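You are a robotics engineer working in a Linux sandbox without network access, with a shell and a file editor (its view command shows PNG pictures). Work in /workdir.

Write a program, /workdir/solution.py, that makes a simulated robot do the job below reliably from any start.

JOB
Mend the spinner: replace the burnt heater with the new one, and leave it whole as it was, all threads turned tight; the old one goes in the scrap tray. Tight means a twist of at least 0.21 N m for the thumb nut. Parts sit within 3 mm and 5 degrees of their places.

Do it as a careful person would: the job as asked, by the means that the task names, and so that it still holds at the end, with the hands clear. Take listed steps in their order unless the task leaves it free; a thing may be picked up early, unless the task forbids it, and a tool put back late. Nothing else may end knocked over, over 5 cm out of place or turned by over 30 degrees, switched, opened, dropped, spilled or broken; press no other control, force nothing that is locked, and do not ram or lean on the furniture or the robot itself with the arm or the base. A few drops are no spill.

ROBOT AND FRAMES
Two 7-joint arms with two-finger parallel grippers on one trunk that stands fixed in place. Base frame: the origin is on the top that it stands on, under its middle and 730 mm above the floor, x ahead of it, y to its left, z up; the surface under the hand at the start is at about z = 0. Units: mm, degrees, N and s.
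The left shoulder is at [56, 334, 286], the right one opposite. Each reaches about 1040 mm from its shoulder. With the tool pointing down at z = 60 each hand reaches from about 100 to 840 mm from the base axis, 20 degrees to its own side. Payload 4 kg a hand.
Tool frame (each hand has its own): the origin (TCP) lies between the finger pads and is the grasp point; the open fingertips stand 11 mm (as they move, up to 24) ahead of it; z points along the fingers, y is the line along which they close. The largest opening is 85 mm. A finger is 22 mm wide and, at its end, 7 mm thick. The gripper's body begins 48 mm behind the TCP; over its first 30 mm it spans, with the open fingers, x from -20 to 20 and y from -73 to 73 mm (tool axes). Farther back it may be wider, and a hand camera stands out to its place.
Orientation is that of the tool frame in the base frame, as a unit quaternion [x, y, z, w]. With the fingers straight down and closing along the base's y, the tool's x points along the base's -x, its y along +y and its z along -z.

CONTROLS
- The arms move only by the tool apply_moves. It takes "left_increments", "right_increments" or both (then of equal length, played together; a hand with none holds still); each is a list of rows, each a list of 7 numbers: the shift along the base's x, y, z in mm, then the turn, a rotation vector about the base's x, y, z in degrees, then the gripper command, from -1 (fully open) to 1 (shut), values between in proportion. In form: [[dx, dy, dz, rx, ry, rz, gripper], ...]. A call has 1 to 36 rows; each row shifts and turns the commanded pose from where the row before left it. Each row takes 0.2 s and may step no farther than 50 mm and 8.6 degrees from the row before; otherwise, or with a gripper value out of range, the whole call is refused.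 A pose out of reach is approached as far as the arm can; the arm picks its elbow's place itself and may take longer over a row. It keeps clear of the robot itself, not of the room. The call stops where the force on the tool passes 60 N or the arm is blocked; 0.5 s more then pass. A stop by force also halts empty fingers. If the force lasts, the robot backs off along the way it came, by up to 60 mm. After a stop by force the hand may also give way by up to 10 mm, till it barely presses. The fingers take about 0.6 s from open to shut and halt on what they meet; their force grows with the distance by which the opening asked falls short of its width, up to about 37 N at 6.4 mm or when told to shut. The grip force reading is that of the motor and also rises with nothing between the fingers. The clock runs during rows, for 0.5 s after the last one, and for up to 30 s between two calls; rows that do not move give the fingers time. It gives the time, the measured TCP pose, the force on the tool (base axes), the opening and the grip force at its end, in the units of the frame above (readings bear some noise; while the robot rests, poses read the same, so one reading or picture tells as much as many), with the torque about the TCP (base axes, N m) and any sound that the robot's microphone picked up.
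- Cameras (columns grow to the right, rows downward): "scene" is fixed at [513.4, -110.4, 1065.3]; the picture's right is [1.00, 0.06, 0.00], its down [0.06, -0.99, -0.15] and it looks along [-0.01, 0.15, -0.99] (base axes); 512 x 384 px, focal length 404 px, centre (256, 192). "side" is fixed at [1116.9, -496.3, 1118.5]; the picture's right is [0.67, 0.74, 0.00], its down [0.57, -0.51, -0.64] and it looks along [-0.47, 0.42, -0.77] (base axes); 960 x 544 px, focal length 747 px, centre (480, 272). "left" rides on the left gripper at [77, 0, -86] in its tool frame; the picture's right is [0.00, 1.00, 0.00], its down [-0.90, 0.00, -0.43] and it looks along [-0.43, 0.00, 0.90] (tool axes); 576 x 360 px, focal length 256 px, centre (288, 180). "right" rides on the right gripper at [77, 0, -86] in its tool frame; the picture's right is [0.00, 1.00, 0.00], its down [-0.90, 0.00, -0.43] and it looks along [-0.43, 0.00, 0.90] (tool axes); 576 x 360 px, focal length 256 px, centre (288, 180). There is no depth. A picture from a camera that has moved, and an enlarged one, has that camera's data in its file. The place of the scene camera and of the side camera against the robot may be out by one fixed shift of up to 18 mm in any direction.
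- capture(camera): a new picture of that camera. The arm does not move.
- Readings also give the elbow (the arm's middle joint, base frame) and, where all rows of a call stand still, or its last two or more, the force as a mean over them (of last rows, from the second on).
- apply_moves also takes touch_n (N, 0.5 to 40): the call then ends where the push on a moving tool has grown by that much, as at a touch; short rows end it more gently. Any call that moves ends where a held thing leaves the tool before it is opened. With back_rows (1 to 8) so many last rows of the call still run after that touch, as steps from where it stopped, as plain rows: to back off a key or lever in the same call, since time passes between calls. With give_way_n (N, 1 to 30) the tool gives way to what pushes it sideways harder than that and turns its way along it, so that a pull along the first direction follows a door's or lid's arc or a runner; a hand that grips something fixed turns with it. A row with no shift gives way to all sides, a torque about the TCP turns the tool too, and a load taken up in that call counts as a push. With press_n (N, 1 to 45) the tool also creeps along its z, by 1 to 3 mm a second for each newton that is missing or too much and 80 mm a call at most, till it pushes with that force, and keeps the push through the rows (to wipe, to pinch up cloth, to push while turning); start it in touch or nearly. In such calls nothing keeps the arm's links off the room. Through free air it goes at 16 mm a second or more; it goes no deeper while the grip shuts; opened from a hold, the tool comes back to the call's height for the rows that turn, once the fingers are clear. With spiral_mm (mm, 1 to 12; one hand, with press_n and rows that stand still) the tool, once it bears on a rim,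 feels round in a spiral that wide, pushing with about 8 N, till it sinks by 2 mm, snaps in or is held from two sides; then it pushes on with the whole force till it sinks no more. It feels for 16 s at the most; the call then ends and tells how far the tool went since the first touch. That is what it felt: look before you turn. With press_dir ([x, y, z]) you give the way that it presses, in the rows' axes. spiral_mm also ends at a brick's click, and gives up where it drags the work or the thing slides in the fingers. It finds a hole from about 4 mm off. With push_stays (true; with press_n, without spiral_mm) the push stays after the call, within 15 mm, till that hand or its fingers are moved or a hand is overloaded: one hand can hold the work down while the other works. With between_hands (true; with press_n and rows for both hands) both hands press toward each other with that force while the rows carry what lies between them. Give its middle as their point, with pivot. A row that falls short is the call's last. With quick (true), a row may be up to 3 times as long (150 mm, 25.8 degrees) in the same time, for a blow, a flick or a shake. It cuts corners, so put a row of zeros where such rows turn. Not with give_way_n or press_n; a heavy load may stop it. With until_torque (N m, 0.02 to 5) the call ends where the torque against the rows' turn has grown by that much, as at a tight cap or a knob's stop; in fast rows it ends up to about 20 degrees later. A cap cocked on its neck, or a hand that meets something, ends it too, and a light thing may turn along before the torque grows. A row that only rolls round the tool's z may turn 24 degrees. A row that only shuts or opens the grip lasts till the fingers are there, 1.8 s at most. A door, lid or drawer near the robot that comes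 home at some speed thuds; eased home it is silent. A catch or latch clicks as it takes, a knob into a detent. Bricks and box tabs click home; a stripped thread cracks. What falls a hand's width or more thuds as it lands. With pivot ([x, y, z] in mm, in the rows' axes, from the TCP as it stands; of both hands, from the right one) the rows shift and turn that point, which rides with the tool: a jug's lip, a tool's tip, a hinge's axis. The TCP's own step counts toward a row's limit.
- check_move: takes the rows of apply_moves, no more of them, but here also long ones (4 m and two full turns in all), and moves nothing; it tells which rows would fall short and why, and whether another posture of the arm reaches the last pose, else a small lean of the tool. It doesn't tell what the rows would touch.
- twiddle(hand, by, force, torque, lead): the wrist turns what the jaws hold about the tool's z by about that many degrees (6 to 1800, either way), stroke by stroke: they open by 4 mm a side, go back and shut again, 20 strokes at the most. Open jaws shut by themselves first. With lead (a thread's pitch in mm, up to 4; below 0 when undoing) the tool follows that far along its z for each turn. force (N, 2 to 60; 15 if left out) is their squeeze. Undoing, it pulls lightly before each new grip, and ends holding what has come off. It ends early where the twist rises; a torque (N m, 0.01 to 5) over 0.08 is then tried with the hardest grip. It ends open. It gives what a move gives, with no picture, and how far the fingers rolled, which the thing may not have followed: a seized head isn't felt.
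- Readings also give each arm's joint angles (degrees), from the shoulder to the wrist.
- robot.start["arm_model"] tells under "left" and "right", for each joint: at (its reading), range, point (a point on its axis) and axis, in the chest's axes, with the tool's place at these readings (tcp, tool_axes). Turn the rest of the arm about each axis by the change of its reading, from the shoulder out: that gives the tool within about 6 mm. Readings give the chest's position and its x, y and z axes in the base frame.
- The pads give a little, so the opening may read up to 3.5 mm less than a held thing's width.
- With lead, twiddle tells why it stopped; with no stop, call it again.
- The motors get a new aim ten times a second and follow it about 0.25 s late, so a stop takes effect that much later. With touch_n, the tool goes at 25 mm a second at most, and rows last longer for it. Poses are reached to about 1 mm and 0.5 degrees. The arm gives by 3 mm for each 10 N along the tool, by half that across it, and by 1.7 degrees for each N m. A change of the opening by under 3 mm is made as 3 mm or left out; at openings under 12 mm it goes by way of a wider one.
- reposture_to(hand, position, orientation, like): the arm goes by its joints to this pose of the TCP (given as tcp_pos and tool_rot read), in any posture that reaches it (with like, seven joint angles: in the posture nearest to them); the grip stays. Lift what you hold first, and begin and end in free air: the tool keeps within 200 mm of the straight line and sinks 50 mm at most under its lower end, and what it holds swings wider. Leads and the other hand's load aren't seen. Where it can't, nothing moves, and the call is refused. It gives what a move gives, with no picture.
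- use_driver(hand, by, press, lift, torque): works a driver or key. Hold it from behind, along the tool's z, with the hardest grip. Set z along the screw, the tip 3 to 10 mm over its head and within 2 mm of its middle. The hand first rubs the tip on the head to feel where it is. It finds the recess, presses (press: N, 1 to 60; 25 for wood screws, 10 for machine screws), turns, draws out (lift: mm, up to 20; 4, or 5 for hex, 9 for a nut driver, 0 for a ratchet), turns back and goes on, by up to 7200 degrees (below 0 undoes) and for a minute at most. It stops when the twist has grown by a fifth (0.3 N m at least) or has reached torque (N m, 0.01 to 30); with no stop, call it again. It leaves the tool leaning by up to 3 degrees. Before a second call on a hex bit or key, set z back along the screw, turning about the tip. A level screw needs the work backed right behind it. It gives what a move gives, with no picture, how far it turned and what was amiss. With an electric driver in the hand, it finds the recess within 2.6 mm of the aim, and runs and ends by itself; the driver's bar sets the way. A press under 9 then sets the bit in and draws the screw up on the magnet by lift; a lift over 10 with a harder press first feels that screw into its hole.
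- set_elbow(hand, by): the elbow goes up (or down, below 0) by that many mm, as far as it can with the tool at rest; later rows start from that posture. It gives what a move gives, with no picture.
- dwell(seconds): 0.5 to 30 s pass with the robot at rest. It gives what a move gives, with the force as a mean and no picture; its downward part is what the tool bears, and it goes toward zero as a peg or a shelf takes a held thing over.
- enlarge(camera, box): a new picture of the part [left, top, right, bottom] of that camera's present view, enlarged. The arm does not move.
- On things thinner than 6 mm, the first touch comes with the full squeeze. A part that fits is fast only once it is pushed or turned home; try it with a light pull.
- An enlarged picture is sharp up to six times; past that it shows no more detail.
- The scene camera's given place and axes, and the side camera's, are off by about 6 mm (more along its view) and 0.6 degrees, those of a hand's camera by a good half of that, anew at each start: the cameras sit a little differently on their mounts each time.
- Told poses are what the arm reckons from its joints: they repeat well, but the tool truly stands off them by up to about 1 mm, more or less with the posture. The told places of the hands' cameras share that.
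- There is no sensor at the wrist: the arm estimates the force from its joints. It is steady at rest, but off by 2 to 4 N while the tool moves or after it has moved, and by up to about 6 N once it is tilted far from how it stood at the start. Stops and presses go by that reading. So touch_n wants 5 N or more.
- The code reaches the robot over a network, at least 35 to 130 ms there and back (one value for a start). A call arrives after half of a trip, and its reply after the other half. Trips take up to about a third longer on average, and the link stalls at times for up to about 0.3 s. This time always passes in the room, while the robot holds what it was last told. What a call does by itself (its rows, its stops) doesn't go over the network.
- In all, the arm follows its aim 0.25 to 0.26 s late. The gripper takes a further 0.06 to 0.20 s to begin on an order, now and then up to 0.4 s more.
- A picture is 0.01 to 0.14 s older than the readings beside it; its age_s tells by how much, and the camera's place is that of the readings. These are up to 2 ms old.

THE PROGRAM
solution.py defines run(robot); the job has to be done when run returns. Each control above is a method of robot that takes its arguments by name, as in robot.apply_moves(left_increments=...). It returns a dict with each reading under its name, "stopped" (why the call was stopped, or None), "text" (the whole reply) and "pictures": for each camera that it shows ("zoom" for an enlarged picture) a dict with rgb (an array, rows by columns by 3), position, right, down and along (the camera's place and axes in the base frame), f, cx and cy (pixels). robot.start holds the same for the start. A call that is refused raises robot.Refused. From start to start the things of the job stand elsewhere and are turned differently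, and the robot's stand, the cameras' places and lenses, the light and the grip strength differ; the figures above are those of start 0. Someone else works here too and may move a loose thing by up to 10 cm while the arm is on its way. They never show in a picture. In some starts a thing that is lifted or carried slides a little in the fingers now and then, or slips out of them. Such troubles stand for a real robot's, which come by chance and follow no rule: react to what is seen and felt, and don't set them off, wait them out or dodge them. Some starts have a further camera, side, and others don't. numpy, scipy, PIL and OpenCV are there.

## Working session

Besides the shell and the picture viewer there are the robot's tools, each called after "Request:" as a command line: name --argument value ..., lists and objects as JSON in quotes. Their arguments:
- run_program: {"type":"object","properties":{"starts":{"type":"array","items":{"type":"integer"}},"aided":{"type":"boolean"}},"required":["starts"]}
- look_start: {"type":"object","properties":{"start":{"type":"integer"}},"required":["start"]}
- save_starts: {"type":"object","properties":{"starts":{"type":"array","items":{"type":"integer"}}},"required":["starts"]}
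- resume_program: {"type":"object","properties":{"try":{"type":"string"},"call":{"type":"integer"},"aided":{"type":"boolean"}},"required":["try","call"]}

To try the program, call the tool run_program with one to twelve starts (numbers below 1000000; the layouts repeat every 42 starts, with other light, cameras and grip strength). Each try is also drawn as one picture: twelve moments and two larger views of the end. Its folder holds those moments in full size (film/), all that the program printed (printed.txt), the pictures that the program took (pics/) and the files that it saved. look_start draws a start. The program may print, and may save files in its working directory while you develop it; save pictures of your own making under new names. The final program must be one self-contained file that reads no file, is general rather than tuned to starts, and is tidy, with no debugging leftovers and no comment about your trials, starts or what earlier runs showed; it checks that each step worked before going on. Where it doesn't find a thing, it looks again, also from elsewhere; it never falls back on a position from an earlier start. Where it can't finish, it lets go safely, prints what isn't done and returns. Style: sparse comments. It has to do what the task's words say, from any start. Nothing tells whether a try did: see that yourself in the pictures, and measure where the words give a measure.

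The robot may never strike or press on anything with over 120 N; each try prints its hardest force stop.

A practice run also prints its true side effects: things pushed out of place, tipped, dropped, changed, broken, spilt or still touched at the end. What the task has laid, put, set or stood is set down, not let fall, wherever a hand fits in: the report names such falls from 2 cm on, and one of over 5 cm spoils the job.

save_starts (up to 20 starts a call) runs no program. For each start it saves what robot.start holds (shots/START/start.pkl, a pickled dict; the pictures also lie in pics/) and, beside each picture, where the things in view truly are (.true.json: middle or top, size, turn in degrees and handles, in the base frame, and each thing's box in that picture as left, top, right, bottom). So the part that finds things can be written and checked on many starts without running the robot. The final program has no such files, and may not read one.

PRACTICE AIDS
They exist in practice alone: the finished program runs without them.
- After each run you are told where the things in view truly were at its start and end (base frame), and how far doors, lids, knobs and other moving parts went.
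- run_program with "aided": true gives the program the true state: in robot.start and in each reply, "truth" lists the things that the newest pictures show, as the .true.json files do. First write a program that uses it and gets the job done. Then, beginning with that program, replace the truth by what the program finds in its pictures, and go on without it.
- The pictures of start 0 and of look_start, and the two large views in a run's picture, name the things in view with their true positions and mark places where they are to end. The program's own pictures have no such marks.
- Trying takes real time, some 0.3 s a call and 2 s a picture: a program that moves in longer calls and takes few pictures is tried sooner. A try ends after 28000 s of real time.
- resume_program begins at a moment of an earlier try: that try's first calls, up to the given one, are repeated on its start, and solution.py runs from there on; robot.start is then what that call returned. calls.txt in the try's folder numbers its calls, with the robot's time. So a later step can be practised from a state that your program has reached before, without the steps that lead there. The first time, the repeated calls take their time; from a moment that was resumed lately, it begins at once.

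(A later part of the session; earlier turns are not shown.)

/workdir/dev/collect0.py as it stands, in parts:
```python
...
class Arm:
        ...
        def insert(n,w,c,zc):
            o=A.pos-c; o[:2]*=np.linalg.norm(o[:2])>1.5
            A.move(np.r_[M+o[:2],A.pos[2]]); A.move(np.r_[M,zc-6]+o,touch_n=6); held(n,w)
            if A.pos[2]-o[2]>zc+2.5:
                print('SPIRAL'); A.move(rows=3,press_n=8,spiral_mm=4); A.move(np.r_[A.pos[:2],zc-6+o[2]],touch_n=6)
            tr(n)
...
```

```bash
cd /workdir; cat > dev/p1_vision.py <<'EOF'
"""Replaces the burnt heater of the floss maker's spinner, working with the right arm and its camera."""
from dataclasses import dataclass

import cv2
import numpy as np
from scipy.optimize import least_squares
from scipy.signal import fftconvolve
from scipy.spatial.transform import Rotation as Rot

UP = np.array([0.0, 0.0, 1.0])
LEVEL = Rot.identity()
DOWN = Rot.from_quat([0, 1, 0, 0])

# Lengths in mm. A ring is a circular edge: (radius, height).
BOWL = [(119.4, 58.0), (131.0, 88.2)]
STACK = [(13.15, 122.0), (3.3, 122.0), (29.0, 87.9)]
BOWL_FLOOR, SPINDLE_TOP, THREAD_LENGTH, PITCH = 49.0, 115.0, 6.0, 1.0
TRAY_FLOOR, TRAY_RIM, TRAY_SIZE = 4.0, 20.0, np.array([130.0, 150.0])
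TABLE_MIDDLE = np.array([450.0, -50.0, 0.0])
CAMERA = np.array([77.0, 0.0, -87.0])
CAMERA_AXES = np.array([[0, 1, 0], [-0.9021, 0, -0.4315], [-0.4315, 0, 0.9021]])
CLEAR = 160.0
STROKE = 300.0

# Colours as ranges of hue (degrees), saturation and value.
TRAY_RED = (-16, 12), (70, 255), (35, 255)
TRAY_GREEN = (95, 155), (70, 255), (35, 255)
LID_RED = (-10, 24), (90, 255), (35, 255)
BRASS = (28, 62), (100, 255), (40, 255)
SOOT = (0, 360), (0, 255), (0, 85)
STEEL = (0, 360), (0, 70), (60, 255)


@dataclass(eq=False)
class Part:
    """A round part. Its place is the middle of its top, and its rings count from there."""
    name: str
    height: float
    width: float
    rings: list
    colour: tuple
    seat: float
    grasp: float
    place: np.ndarray = None

    @property
    def radius(self):
        return max(r for r, _ in self.rings)


class Trouble(Exception):
    pass


class Slipped(Trouble):
    pass


def wrap(angle):
    return (angle + 180) % 360 - 180


def heading(angle):
    return np.array([np.cos(np.radians(angle)), np.sin(np.radians(angle)), 0.0])


def at_height(point, z):
    return np.array([point[0], point[1], z], float)


def apart(a, b):
    return np.hypot(a[0] - b[0], a[1] - b[1])


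def attitude(yaw, pitch=0.0):
    """The tool pointing down, turned about the vertical and then about the line on which the jaws close."""
    return Rot.from_euler("z", yaw, degrees=True) * DOWN * Rot.from_euler("y", pitch, degrees=True)


def tilt_of(turn):
    return np.degrees(np.arccos(np.clip(turn.apply(UP)[2], -1, 1)))


def has_colour(rgb, colour):
    (h0, h1), (s0, s1), (v0, v1) = colour
    h, s, v = cv2.cvtColor(rgb, cv2.COLOR_RGB2HSV).astype(int).transpose(2, 0, 1)
    return ((2 * h - h0) % 360 <= h1 - h0) & (s >= s0) & (s <= s1) & (v >= v0) & (v <= v1)


class View:
    """A picture and its camera. The mount corrects the told pose: a shift and a turn in the camera's axes."""

    def __init__(self, picture, mount=np.zeros(6), shift=np.zeros(3)):
        self.rgb = np.ascontiguousarray(picture["rgb"], np.uint8)
        self.lab = cv2.cvtColor(self.rgb, cv2.COLOR_RGB2LAB).astype(np.float32)
        self.told_place = np.array(picture["position"], float)
        self.told_axes = np.array([picture[k] for k in ("right", "down", "along")], float)
        self.f, self.centre = picture["f"], np.array([picture["cx"], picture["cy"]]) - 0.5
        self.correct(mount, shift)

    def correct(self, mount, shift):
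        self.place = self.told_place + mount[:3] @ self.told_axes - shift
        self.axes = Rot.from_rotvec(mount[3:], degrees=True).as_matrix() @ self.told_axes
        self.tool_rot = Rot.from_matrix(self.told_axes.T @ CAMERA_AXES)
        self.tool_pos = self.told_place - self.tool_rot.apply(CAMERA) - shift

    def project(self, points):
        c = (points - self.place) @ self.axes.T
        return self.f * c[..., :2] / np.maximum(c[..., 2:], 1.0) + self.centre

    def pixel_size(self, point):
        return max((point - self.place) @ self.axes[2], 30.0) / self.f

    def sample(self, image, uv):
        u, v = np.clip(uv, -9, 9999).astype(np.float32).transpose(2, 0, 1)
        inside = (u > 1) & (v > 1) & (u < image.shape[1] - 2) & (v < image.shape[0] - 2)
        return cv2.remap(image, u, v, cv2.INTER_LINEAR, borderMode=cv2.BORDER_REPLICATE), inside

    def plan(self, image, middle, cells, step, turn=LEVEL):
        """The picture laid out on a plane through middle; the first index runs along the plane's x."""
        k = np.arange(-cells, cells + 1) * step
        x, y, _ = turn.as_matrix().T
        blur = max(0.5 * step / self.pixel_size(middle), 0.5)
        grid = middle + k[:, None, None] * x + k[:, None] * y
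        return self.sample(cv2.GaussianBlur(image, (0, 0), blur), self.project(grid))


def match_rings(view, rings, guess, reach, turn=LEVEL, colour=None):
    """Where, within reach of guess and in its plane, the picture's edges follow the rings best, and how well."""
    step = max(max(r for r, _ in rings) / 45, 0.6, reach / 250)
    n = int(reach / step) + 1
    score, tint = 0, 1
    for radius, height in rings:
        m = int(radius / step) + 3
        k = np.arange(-m, m + 1)
        w = (k[:, None] + 1j * k) * step
        middle = guess + turn.apply(height * UP)
        plan, inside = view.plan(view.lab, middle, n + m, step, turn)
        g = cv2.Sobel(plan, -1, 0, 1) + 1j * cv2.Sobel(plan, -1, 1, 0)
        field = (g * g).sum(-1) / ((abs(g) ** 2).sum(-1) + 25.0 ** 2) * inside
        band = np.exp(-((abs(w) - radius) / step) ** 2)
        score = score + fftconvolve(field, band / band.sum() * np.exp(-2j * np.angle(w)), "valid").real
        if colour and radius == rings[0][0]:
            face = (abs(w) < radius - 0.5) & (abs(w) > rings[1][0] + 0.5)
            painted = has_colour(view.plan(view.rgb, middle, n + m, step, turn)[0], colour)
            tint = 0.5 + 0.5 * fftconvolve(painted, face / face.sum(), "valid")
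    score = score * tint / len(rings)
    i, j = np.unravel_index(score.argmax(), score.shape)
    return guess + turn.apply([i - n, j - n, 0]) * step, score[i, j]


def ring_points(rings, place, turn, phase=0.0):
    a = np.arange(72) * np.pi / 36 + phase
    return place + turn.apply(np.vstack([np.c_[r * np.cos(a), r * np.sin(a), np.full(len(a), h)] for r, h in rings]))


def find_edges(view, rings, place, turn, window):
    """For each point of the rings: the nearest clear edge, the direction across it, and a weight."""
    size = view.pixel_size(place + turn.apply(rings[0][1] * UP))
    uv = view.project(ring_points(rings, place, turn))
    along = view.project(ring_points(rings, place, turn, 0.01)) - uv
    along /= np.linalg.norm(along, axis=1, keepdims=True) + 1e-9
    across = along[:, ::-1] * [1, -1]
    half = max(window / size, 2.0)
    s = np.arange(-np.ceil(2 * half) - 2, np.ceil(2 * half) + 3) / 2
    strips = [view.sample(view.lab, (uv + t * along)[:, None] + s[:, None] * across[:, None]) for t in (-1.5, 0, 1.5)]
    profile = sum(p for p, _ in strips) / 3
    slope = np.linalg.norm(profile[:, 3:] - profile[:, :-3], axis=-1)
    s = (s[3:] + s[:-3]) / 2
    peak = np.zeros_like(slope)
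    peak[:, 1:-1] = (slope[:, 1:-1] >= slope[:, :-2]) & (slope[:, 1:-1] >= slope[:, 2:])
    merit = peak * np.sqrt(slope) * np.exp(-0.5 * (s / half) ** 2)
    i = np.clip(merit.argmax(1), 1, len(s) - 2)
    a, b, c = (slope[np.arange(len(i)), i + k] for k in (-1, 0, 1))
    offset = s[i] + 0.25 * np.clip((a - c) / np.minimum(a - 2 * b + c, -1e-6), -1, 1)
    weight = (merit.max(1) > 0) * strips[1][1].all(1) * np.clip(b / 4 - 1, 0, 1)
    return uv + offset[:, None] * across, across * size, weight


def misfit(view, rings, place, turn, edges):
    points, across, weight = edges
    return ((view.project(ring_points(rings, place, turn)) - points) * across).sum(1) * weight


def fit_rings(view, rings, place, turn=LEVEL, free=2, windows=(2.0, 1.0, 0.5)):
    """Refines the first free ones of x, y, z and the two tilts; also gives the share of the rings that was seen."""
    def pose(values):
        p = np.r_[values, np.zeros(6 - free)]
        return place + p[:3], Rot.from_rotvec(p[3:], degrees=True) * turn

    values = np.zeros(free)
    slack = max(0.3, 0.6 * view.pixel_size(place + rings[0][1] * UP))
    for window in windows:
        edges = find_edges(view, rings, *pose(values), window)
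        values = least_squares(lambda v: np.r_[misfit(view, rings, *pose(v), edges), 0.03 * v], values,
                               loss="cauchy", f_scale=max(slack, window / 3), max_nfev=20).x
    seen = (edges[2] > 0.5) & (abs(misfit(view, rings, *pose(values), edges)) < slack)
    return *pose(values), seen.mean()


def find_tray(view, colour, guess, reach):
    """The middle of the floor of the tray of that colour near guess, and how much it is shaped like a tray."""
    step = max(reach / 250, 1.5)
    n = int(reach / step)
    plan, inside = view.plan(view.rgb, at_height(guess, TRAY_RIM), n, step)
    mask = cv2.morphologyEx((has_colour(plan, colour) & inside).astype(np.uint8), cv2.MORPH_CLOSE, np.ones((3, 3)))
    best = guess, 0.0
    for outline in cv2.findContours(mask, cv2.RETR_EXTERNAL, cv2.CHAIN_APPROX_SIMPLE)[0]:
        (j, i), sides, _ = cv2.minAreaRect(outline)
        sides = np.maximum(np.sort(sides) * step, 1)
        filled = cv2.contourArea(cv2.convexHull(outline)) * step ** 2 / sides.prod()
        score = filled * np.minimum(sides / TRAY_SIZE, TRAY_SIZE / sides).prod()
        if score > best[1]:
            best = at_height(guess[:2] + (np.array([i, j]) - n) * step, TRAY_FLOOR), score
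    return best


def calibrate(sights, shift):
    """The camera's mount, the spindle's place and the worst disagreement, from (view, rings, place) of the machine."""
    def errors(x):
        for view, _, _ in sights:
            view.correct(x[:6], shift)
        misses = [misfit(v, rings, at_height(x[6:], 0), LEVEL, e) for (v, rings, _), e in zip(sights, edges)]
        return np.concatenate([*misses, x[:3] * 0.1, x[3:6] * 0.7])

    edges = [find_edges(view, rings, place, LEVEL, 1.0) for view, rings, place in sights]
    x = np.r_[np.zeros(6), np.mean([place[:2] for _, _, place in sights], axis=0)]
    for scale in (2.0, 0.5, 0.25):
        x = least_squares(errors, x, loss="cauchy", f_scale=scale, x_scale="jac", max_nfev=30).x
        errors(x)
        if scale < 1:
            edges = [find_edges(view, rings, at_height(x[6:], 0), LEVEL, 0.8) for view, rings, _ in sights]
    spindle = at_height(x[6:], 0)
    again = [fit_rings(view, rings, spindle) for view, rings, _ in sights]
    return x[:6], spindle, max(apart(place, spindle) if seen > 0.3 else np.inf for place, _, seen in again)
EOF
cat > dev/t5.py <<'EOF'
import sys,pickle,glob,time
sys.path.insert(0,'dev')
from p1_vision import *
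np.set_printoptions(precision=2,suppress=True,linewidth=200)
def load(f): return pickle.load(open(f,'rb'))
def tr(d,n): 
    for t in d['truth']:
        if t['name']==n: return np.array(t.get('centre',t.get('top')))
NUT=Part('thumb nut',17,27.3,[(13.15,0),(3.3,0)],BRASS,122,9)
LID=Part('spinner lid',26,34,[(16,0),(3.57,0),(29,-17)],LID_RED,105,9)
HR=[(28,0),(23.6,-.8),(23.5,-25.5)]
OLD=Part('burnt heater',26,56,HR,SOOT,84,0); NEW=Part('new heater',26,56,HR,STEEL,84,0)
if __name__=='__main__':
 for s in (1,4,8):
    fs=sorted(glob.glob(f'runs/012_start{s}/*_cal*.pkl')+glob.glob(f'runs/012_start{s}/*high.pkl')); sights=[]; sh=[]
    t=time.time()
    for f in fs:
        d=load(f); v=View(d['pic']); M=tr(d,'hire floss maker')*[1,1,0]; rings=STACK if f.endswith('cal.pkl') else BOWL
        p,sc=match_rings(v,rings,M,20); p,_,seen=fit_rings(v,rings,p,free=3,windows=(4,2,1)); sights.append((v,rings,p)); sh.append(v.tool_pos-d['read']['right_tcp_pos'])
    shift=np.mean(sh,0); mount,M,worst=calibrate(sights,shift); print(s,mount,M,'%.2f'%worst,'%.1fs'%(time.time()-t))
    for f in sorted(glob.glob(f'runs/012_start{s}/*.pkl')):
        tag=f.split('_')[-1][:-4]; part={'nut':NUT,'lid':LID,'old':OLD,'new':NEW}.get(tag[:3])
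        d=load(f); v=View(d['pic'],mount,shift)
        if tag in('emptyf','newover','lidover'):
            p,sc=match_rings(v,BOWL,M,120); q,_,seen=fit_rings(v,BOWL,p,windows=(3,1.5,.7)); print('  ',tag,'bowl',q-M,'%.2f %.2f'%(sc,seen))
        if not part or tag in('newover','lidover'): continue
        T=tr(d,part.name)+[0,0,part.height/2]
        p,sc=match_rings(v,part.rings,T,20,colour=part.colour); q,turn,seen=fit_rings(v,part.rings,p,free=5,windows=(2,1,.5,.5))
        q2,_,seen2=fit_rings(v,part.rings,p)
        print('  ',tag,'%.2f'%sc,q-T,'tilt %.1f seen %.2f'%(tilt_of(turn),seen),'| z %.1f'%q[2],q2-T,'%.2f'%seen2, v.tool_rot.inv().apply(q-v.tool_pos) if 'hand' in tag or 'over' in tag else '')
EOF
python3 dev/t5.py
```

```text
1 [-1.8  -0.16 -2.75  0.18 -0.08  0.08] [443.18   4.95   0.  ] 0.36 1.3s
   nuthand 0.80 [ 0.09 -0.47 -0.87] tilt 1.3 seen 1.00 | z 144.6 [0.6  0.01 0.  ] 0.97 [-1.04 -0.03  9.36]
   nutbowl 0.83 [2.18 2.09 4.44] tilt 3.5 seen 0.90 | z 70.9 [0.81 0.86 0.  ] 0.90 
   lidon 0.73 [-0.    0.43 -0.17] tilt 0.4 seen 0.86 | z 104.8 [0.08 0.56 0.  ] 0.81 
   lidhand 0.55 [0.53 0.39 0.44] tilt 0.3 seen 0.75 | z 105.4 [0.35 0.22 0.  ] 0.74 [ 0.74 -0.08  8.79]
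   lidhand 0.75 [ 0.06 -0.1   0.06] tilt 0.3 seen 0.83 | z 151.1 [ 0.03 -0.12  0.  ] 0.83 [ 0.76 -0.09  8.95]
   lidbowl 0.89 [ 0.97  0.13 -0.26] tilt 0.1 seen 1.00 | z 74.7 [1.06 0.21 0.  ] 1.00 
   oldon 0.66 [ 0.44  0.1  -1.06] tilt 1.0 seen 0.70 | z 82.9 [0.74 0.4  0.  ] 0.66 
   oldhand 0.54 [ 0.75  0.39 -0.66] tilt 0.9 seen 0.60 | z 83.3 [0.8  0.53 0.  ] 0.61 [4.82 0.07 0.33]
   oldhand 0.63 [ 1.14  0.34 -0.24] tilt 0.8 seen 0.71 | z 158.8 [1.11 0.33 0.  ] 0.70 [4.92 0.03 0.24]
   oldhand 0.73 [ 0.33 -0.24  0.08] tilt 0.9 seen 0.76 | z 156.1 [ 0.18 -0.32  0.  ] 0.69 [4.89 0.04 0.31]
   emptyf bowl [-0.03 -0.23  0.  ] 0.77 0.83
   newf 0.84 [0.21 0.8  2.29] tilt 0.2 seen 0.85 | z 32.3 [-0.33  0.95  0.  ] 0.88 
   new 0.78 [-0.19  1.08 -0.47] tilt 0.7 seen 0.85 | z 29.5 [-0.09  1.07  0.  ] 0.86 
   newhand 0.72 [ 0.16  1.07 -0.67] tilt 0.7 seen 0.83 | z 29.3 [0.55 1.   0.  ] 0.79 [ 0.09 -0.08 -0.35]
   newhand 0.50 [-0.19  0.36 -0.49] tilt 0.4 seen 0.73 | z 159.5 [0.07 0.57 0.  ] 0.74 [-0.06 -0.05 -0.34]
   newover bowl [-0.04 -0.15  0.  ] 0.53 0.63
   newon 0.62 [ 1.13  0.8  -0.74] tilt 2.2 seen 0.81 | z 83.3 [1.01 0.79 0.  ] 0.76 
   lidbowl 0.86 [ 0.67 -0.04 -0.25] tilt 0.1 seen 0.98 | z 74.7 [0.77 0.05 0.  ] 0.98 
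   lidhand 0.74 [ 0.43 -0.2   0.41] tilt 0.4 seen 0.84 | z 156.4 [ 0.21 -0.36  0.  ] 0.84 [2.31 0.02 8.81]
   lidover bowl [-0.06 -0.35  0.  ] 0.60 0.70
   lidon 0.72 [ 0.63 -0.13 -0.09] tilt 0.2 seen 0.88 | z 104.9 [ 0.65 -0.07  0.  ] 0.88 
   nutbowl 0.76 [2.09 2.16 3.66] tilt 3.7 seen 0.85 | z 70.2 [0.71 0.96 0.  ] 0.85 
   nuthand 0.82 [ 0.93 -0.15 -0.76] tilt 1.3 seen 1.00 | z 154.7 [0.35 0.03 0.  ] 0.99 [-0.23  0.05  9.89]
   nutover 0.83 [ 0.88 -0.14 -0.69] tilt 1.4 seen 1.00 | z 154.8 [0.35 0.02 0.  ] 0.99 [-0.18  0.07  9.82]
4 [-0.57 -0.54 -3.53 -0.77 -0.2  -0.15] [ 267.45 -135.86    0.  ] 0.19 0.9s
   nuthand 0.85 [ 0.46 -0.1  -0.34] tilt 0.7 seen 0.99 | z 145.2 [0.65 0.07 0.  ] 0.99 [-0.19  0.06 13.36]
   nutbowl 0.86 [1.75 1.96 3.18] tilt 2.5 seen 0.93 | z 69.7 [0.78 1.03 0.  ] 0.95 
   lidon 0.63 [0.17 0.15 0.14] tilt 0.7 seen 0.81 | z 105.1 [0.28 0.17 0.  ] 0.73 
   lidhand 0.55 [1.36 0.47 0.08] tilt 0.1 seen 0.73 | z 105.1 [1.32 0.44 0.  ] 0.73 [0.74 0.08 8.89]
   lidhand 0.75 [0.54 0.15 0.31] tilt 0.3 seen 0.81 | z 151.3 [0.39 0.02 0.  ] 0.81 [0.71 0.07 9.1 ]
   lidbowl 0.88 [ 0.5   0.54 -0.33] tilt 0.1 seen 0.97 | z 74.7 [0.61 0.64 0.  ] 0.97 
   oldon 0.62 [ 1.25  1.04 -0.4 ] tilt 2.2 seen 0.64 | z 83.6 [0.94 0.75 0.  ] 0.62 
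   oldhand 0.42 [ 1.05  0.19 -1.11] tilt 2.7 seen 0.48 | z 82.9 [1.11 0.09 0.  ] 0.52 [ 1.41 -0.03  0.17]
   oldhand 0.60 [ 1.14  0.37 -0.65] tilt 2.2 seen 0.57 | z 158.3 [0.9 0.  0. ] 0.51 [ 1.76 -0.04 -0.27]
   oldhand 0.64 [ 0.71 -0.67 -0.95] tilt 2.1 seen 0.61 | z 157.1 [ 0.5  -0.56  0.  ] 0.60 [ 1.63  0.06 -0.08]
   emptyf bowl [-0.   -0.02  0.  ] 0.77 0.89
   newf 0.85 [ 0.43  0.08 -0.37] tilt 0.5 seen 0.79 | z 29.6 [ 0.43 -0.08  0.  ] 0.78 
   new 0.78 [ 0.2  -0.19 -0.78] tilt 0.4 seen 0.87 | z 29.2 [ 0.32 -0.46  0.  ] 0.78 
   newhand 0.70 [ 0.35 -0.84 -0.24] tilt 1.9 seen 0.69 | z 29.8 [ 0.09 -0.14  0.  ] 0.81 [0.81 0.09 0.7 ]
   newhand 0.56 [1.73 1.09 0.16] tilt 2.0 seen 0.65 | z 159.2 [0.99 0.37 0.  ] 0.62 [0.73 0.07 0.74]
   newover bowl [-0.11  0.02  0.  ] 0.50 0.64
   newon 0.58 [ 0.75  0.28 -1.27] tilt 3.0 seen 0.79 | z 82.7 [0.83 0.34 0.  ] 0.61 
   lidbowl 0.83 [ 0.34  0.48 -0.17] tilt 0.1 seen 0.94 | z 74.8 [0.41 0.55 0.  ] 0.94 
   lidhand 0.75 [0.48 0.19 0.35] tilt 0.2 seen 0.81 | z 155.3 [0.31 0.03 0.  ] 0.80 [1.04 0.09 9.44]
   lidover bowl [-0.18  0.05  0.  ] 0.58 0.71
   lidon 0.64 [0.7  0.87 0.02] tilt 0.6 seen 0.80 | z 105.0 [0.65 1.01 0.  ] 0.84 
   nutbowl 0.83 [1.36 1.78 2.88] tilt 3.4 seen 0.96 | z 69.4 [0.28 0.78 0.  ] 0.93 
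   nuthand 0.81 [ 0.62 -0.03 -0.87] tilt 0.4 seen 0.99 | z 155.6 [-0.04  0.17  0.  ] 0.99 [-0.34  0.06  9.46]
   nutover 0.82 [ 1.16  0.42 -0.77] tilt 0.3 seen 1.00 | z 155.7 [0.58 0.59 0.  ] 1.00 [-0.24  0.08  9.31]
8 [ 2.29 -6.04 -0.28  0.28  0.09  0.07] [438.06   7.03   0.  ] 0.38 1.4s
   nuthand 0.79 [-0.13  0.36 -1.01] tilt 0.2 seen 1.00 | z 144.5 [0.52 0.92 0.  ] 1.00 [ 0.17 -0.1   9.25]
   nutbowl 0.83 [1.92 1.32 4.35] tilt 3.3 seen 0.92 | z 70.8 [0.4 0.1 0. ] 0.92 
   lidon 0.66 [ 0.26 -0.06  0.71] tilt 0.7 seen 0.82 | z 105.7 [ 0.08 -0.15  0.  ] 0.71 
   lidhand 0.55 [ 0.01 -0.16  0.37] tilt 0.4 seen 0.78 | z 105.4 [-0.17 -0.29  0.  ] 0.77 [ 0.41 -0.14  8.39]
   lidhand 0.71 [ 0.7  -0.1   0.52] tilt 0.2 seen 0.83 | z 151.5 [ 0.39 -0.34  0.  ] 0.82 [ 0.4  -0.14  8.55]
   lidbowl 0.91 [ 0.    0.55 -0.03] tilt 0.1 seen 1.00 | z 75.0 [0.02 0.56 0.  ] 1.00 
   oldon 0.64 [-0.35 -0.26 -0.87] tilt 1.0 seen 0.67 | z 83.1 [-0.05 -0.03  0.  ] 0.65 
   oldhand 0.70 [0.52 0.03 0.48] tilt 0.6 seen 0.85 | z 84.5 [ 0.58 -0.04  0.  ] 0.79 [ 7.5  -0.17  0.92]
   oldhand 0.80 [0.67 0.3  0.58] tilt 0.2 seen 0.91 | z 159.6 [0.53 0.21 0.  ] 0.89 [ 7.63 -0.1   0.87]
   oldhand 0.84 [0.96 0.22 1.15] tilt 0.2 seen 0.97 | z 158.1 [0.71 0.12 0.  ] 0.67 [ 7.66 -0.09  0.89]
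   emptyf bowl [-0.23  0.07  0.  ] 0.83 0.90
   newf 0.82 [0.93 0.47 1.01] tilt 0.7 seen 0.89 | z 31.0 [0.63 0.66 0.  ] 0.88 
   new 0.75 [ 0.06 -0.43 -0.52] tilt 0.9 seen 0.81 | z 29.5 [ 0.16 -0.46  0.  ] 0.82 
   newhand 0.60 [ 0.01 -0.26 -0.57] tilt 1.1 seen 0.86 | z 29.4 [ 0.37 -0.47  0.  ] 0.69 [-0.61 -0.11 -0.32]
   newhand 0.48 [ 0.32 -0.25 -0.41] tilt 0.8 seen 0.82 | z 158.6 [ 0.56 -0.02  0.  ] 0.72 [-0.6  -0.11 -0.44]
   newover bowl [-0.31  0.03  0.  ] 0.55 0.57
   newon 0.57 [ 0.83  1.38 -1.94] tilt 4.0 seen 0.67 | z 82.1 [1.2 1.5 0. ] 0.70 
   lidbowl 0.85 [ 0.03  0.43 -0.16] tilt 0.0 seen 0.97 | z 74.8 [0.09 0.48 0.  ] 0.97 
   lidhand 0.74 [0.26 0.07 0.31] tilt 0.4 seen 0.82 | z 156.3 [ 0.1  -0.09  0.  ] 0.83 [ 1.62 -0.11  9.5 ]
   lidover bowl [-0.39 -0.66  0.  ] 0.65 0.44
   lidon 0.65 [ 0.77 -0.11 -0.06] tilt 0.0 seen 0.86 | z 104.9 [ 0.79 -0.08  0.  ] 0.85 
   nutbowl 0.77 [1.18 0.55 3.04] tilt 3.1 seen 0.85 | z 69.5 [-0.08 -0.48  0.  ] 0.83 
   nuthand 0.76 [ 0.46  0.36 -0.93] tilt 1.2 seen 0.99 | z 155.6 [-0.27  0.62  0.  ] 0.92 [ 0.3  -0.14  9.14]
   nutover 0.69 [ 0.45  0.34 -0.89] tilt 1.0 seen 0.90 | z 155.6 [-0.22  0.59  0.  ] 0.88 [ 0.3  -0.11  9.09]
```

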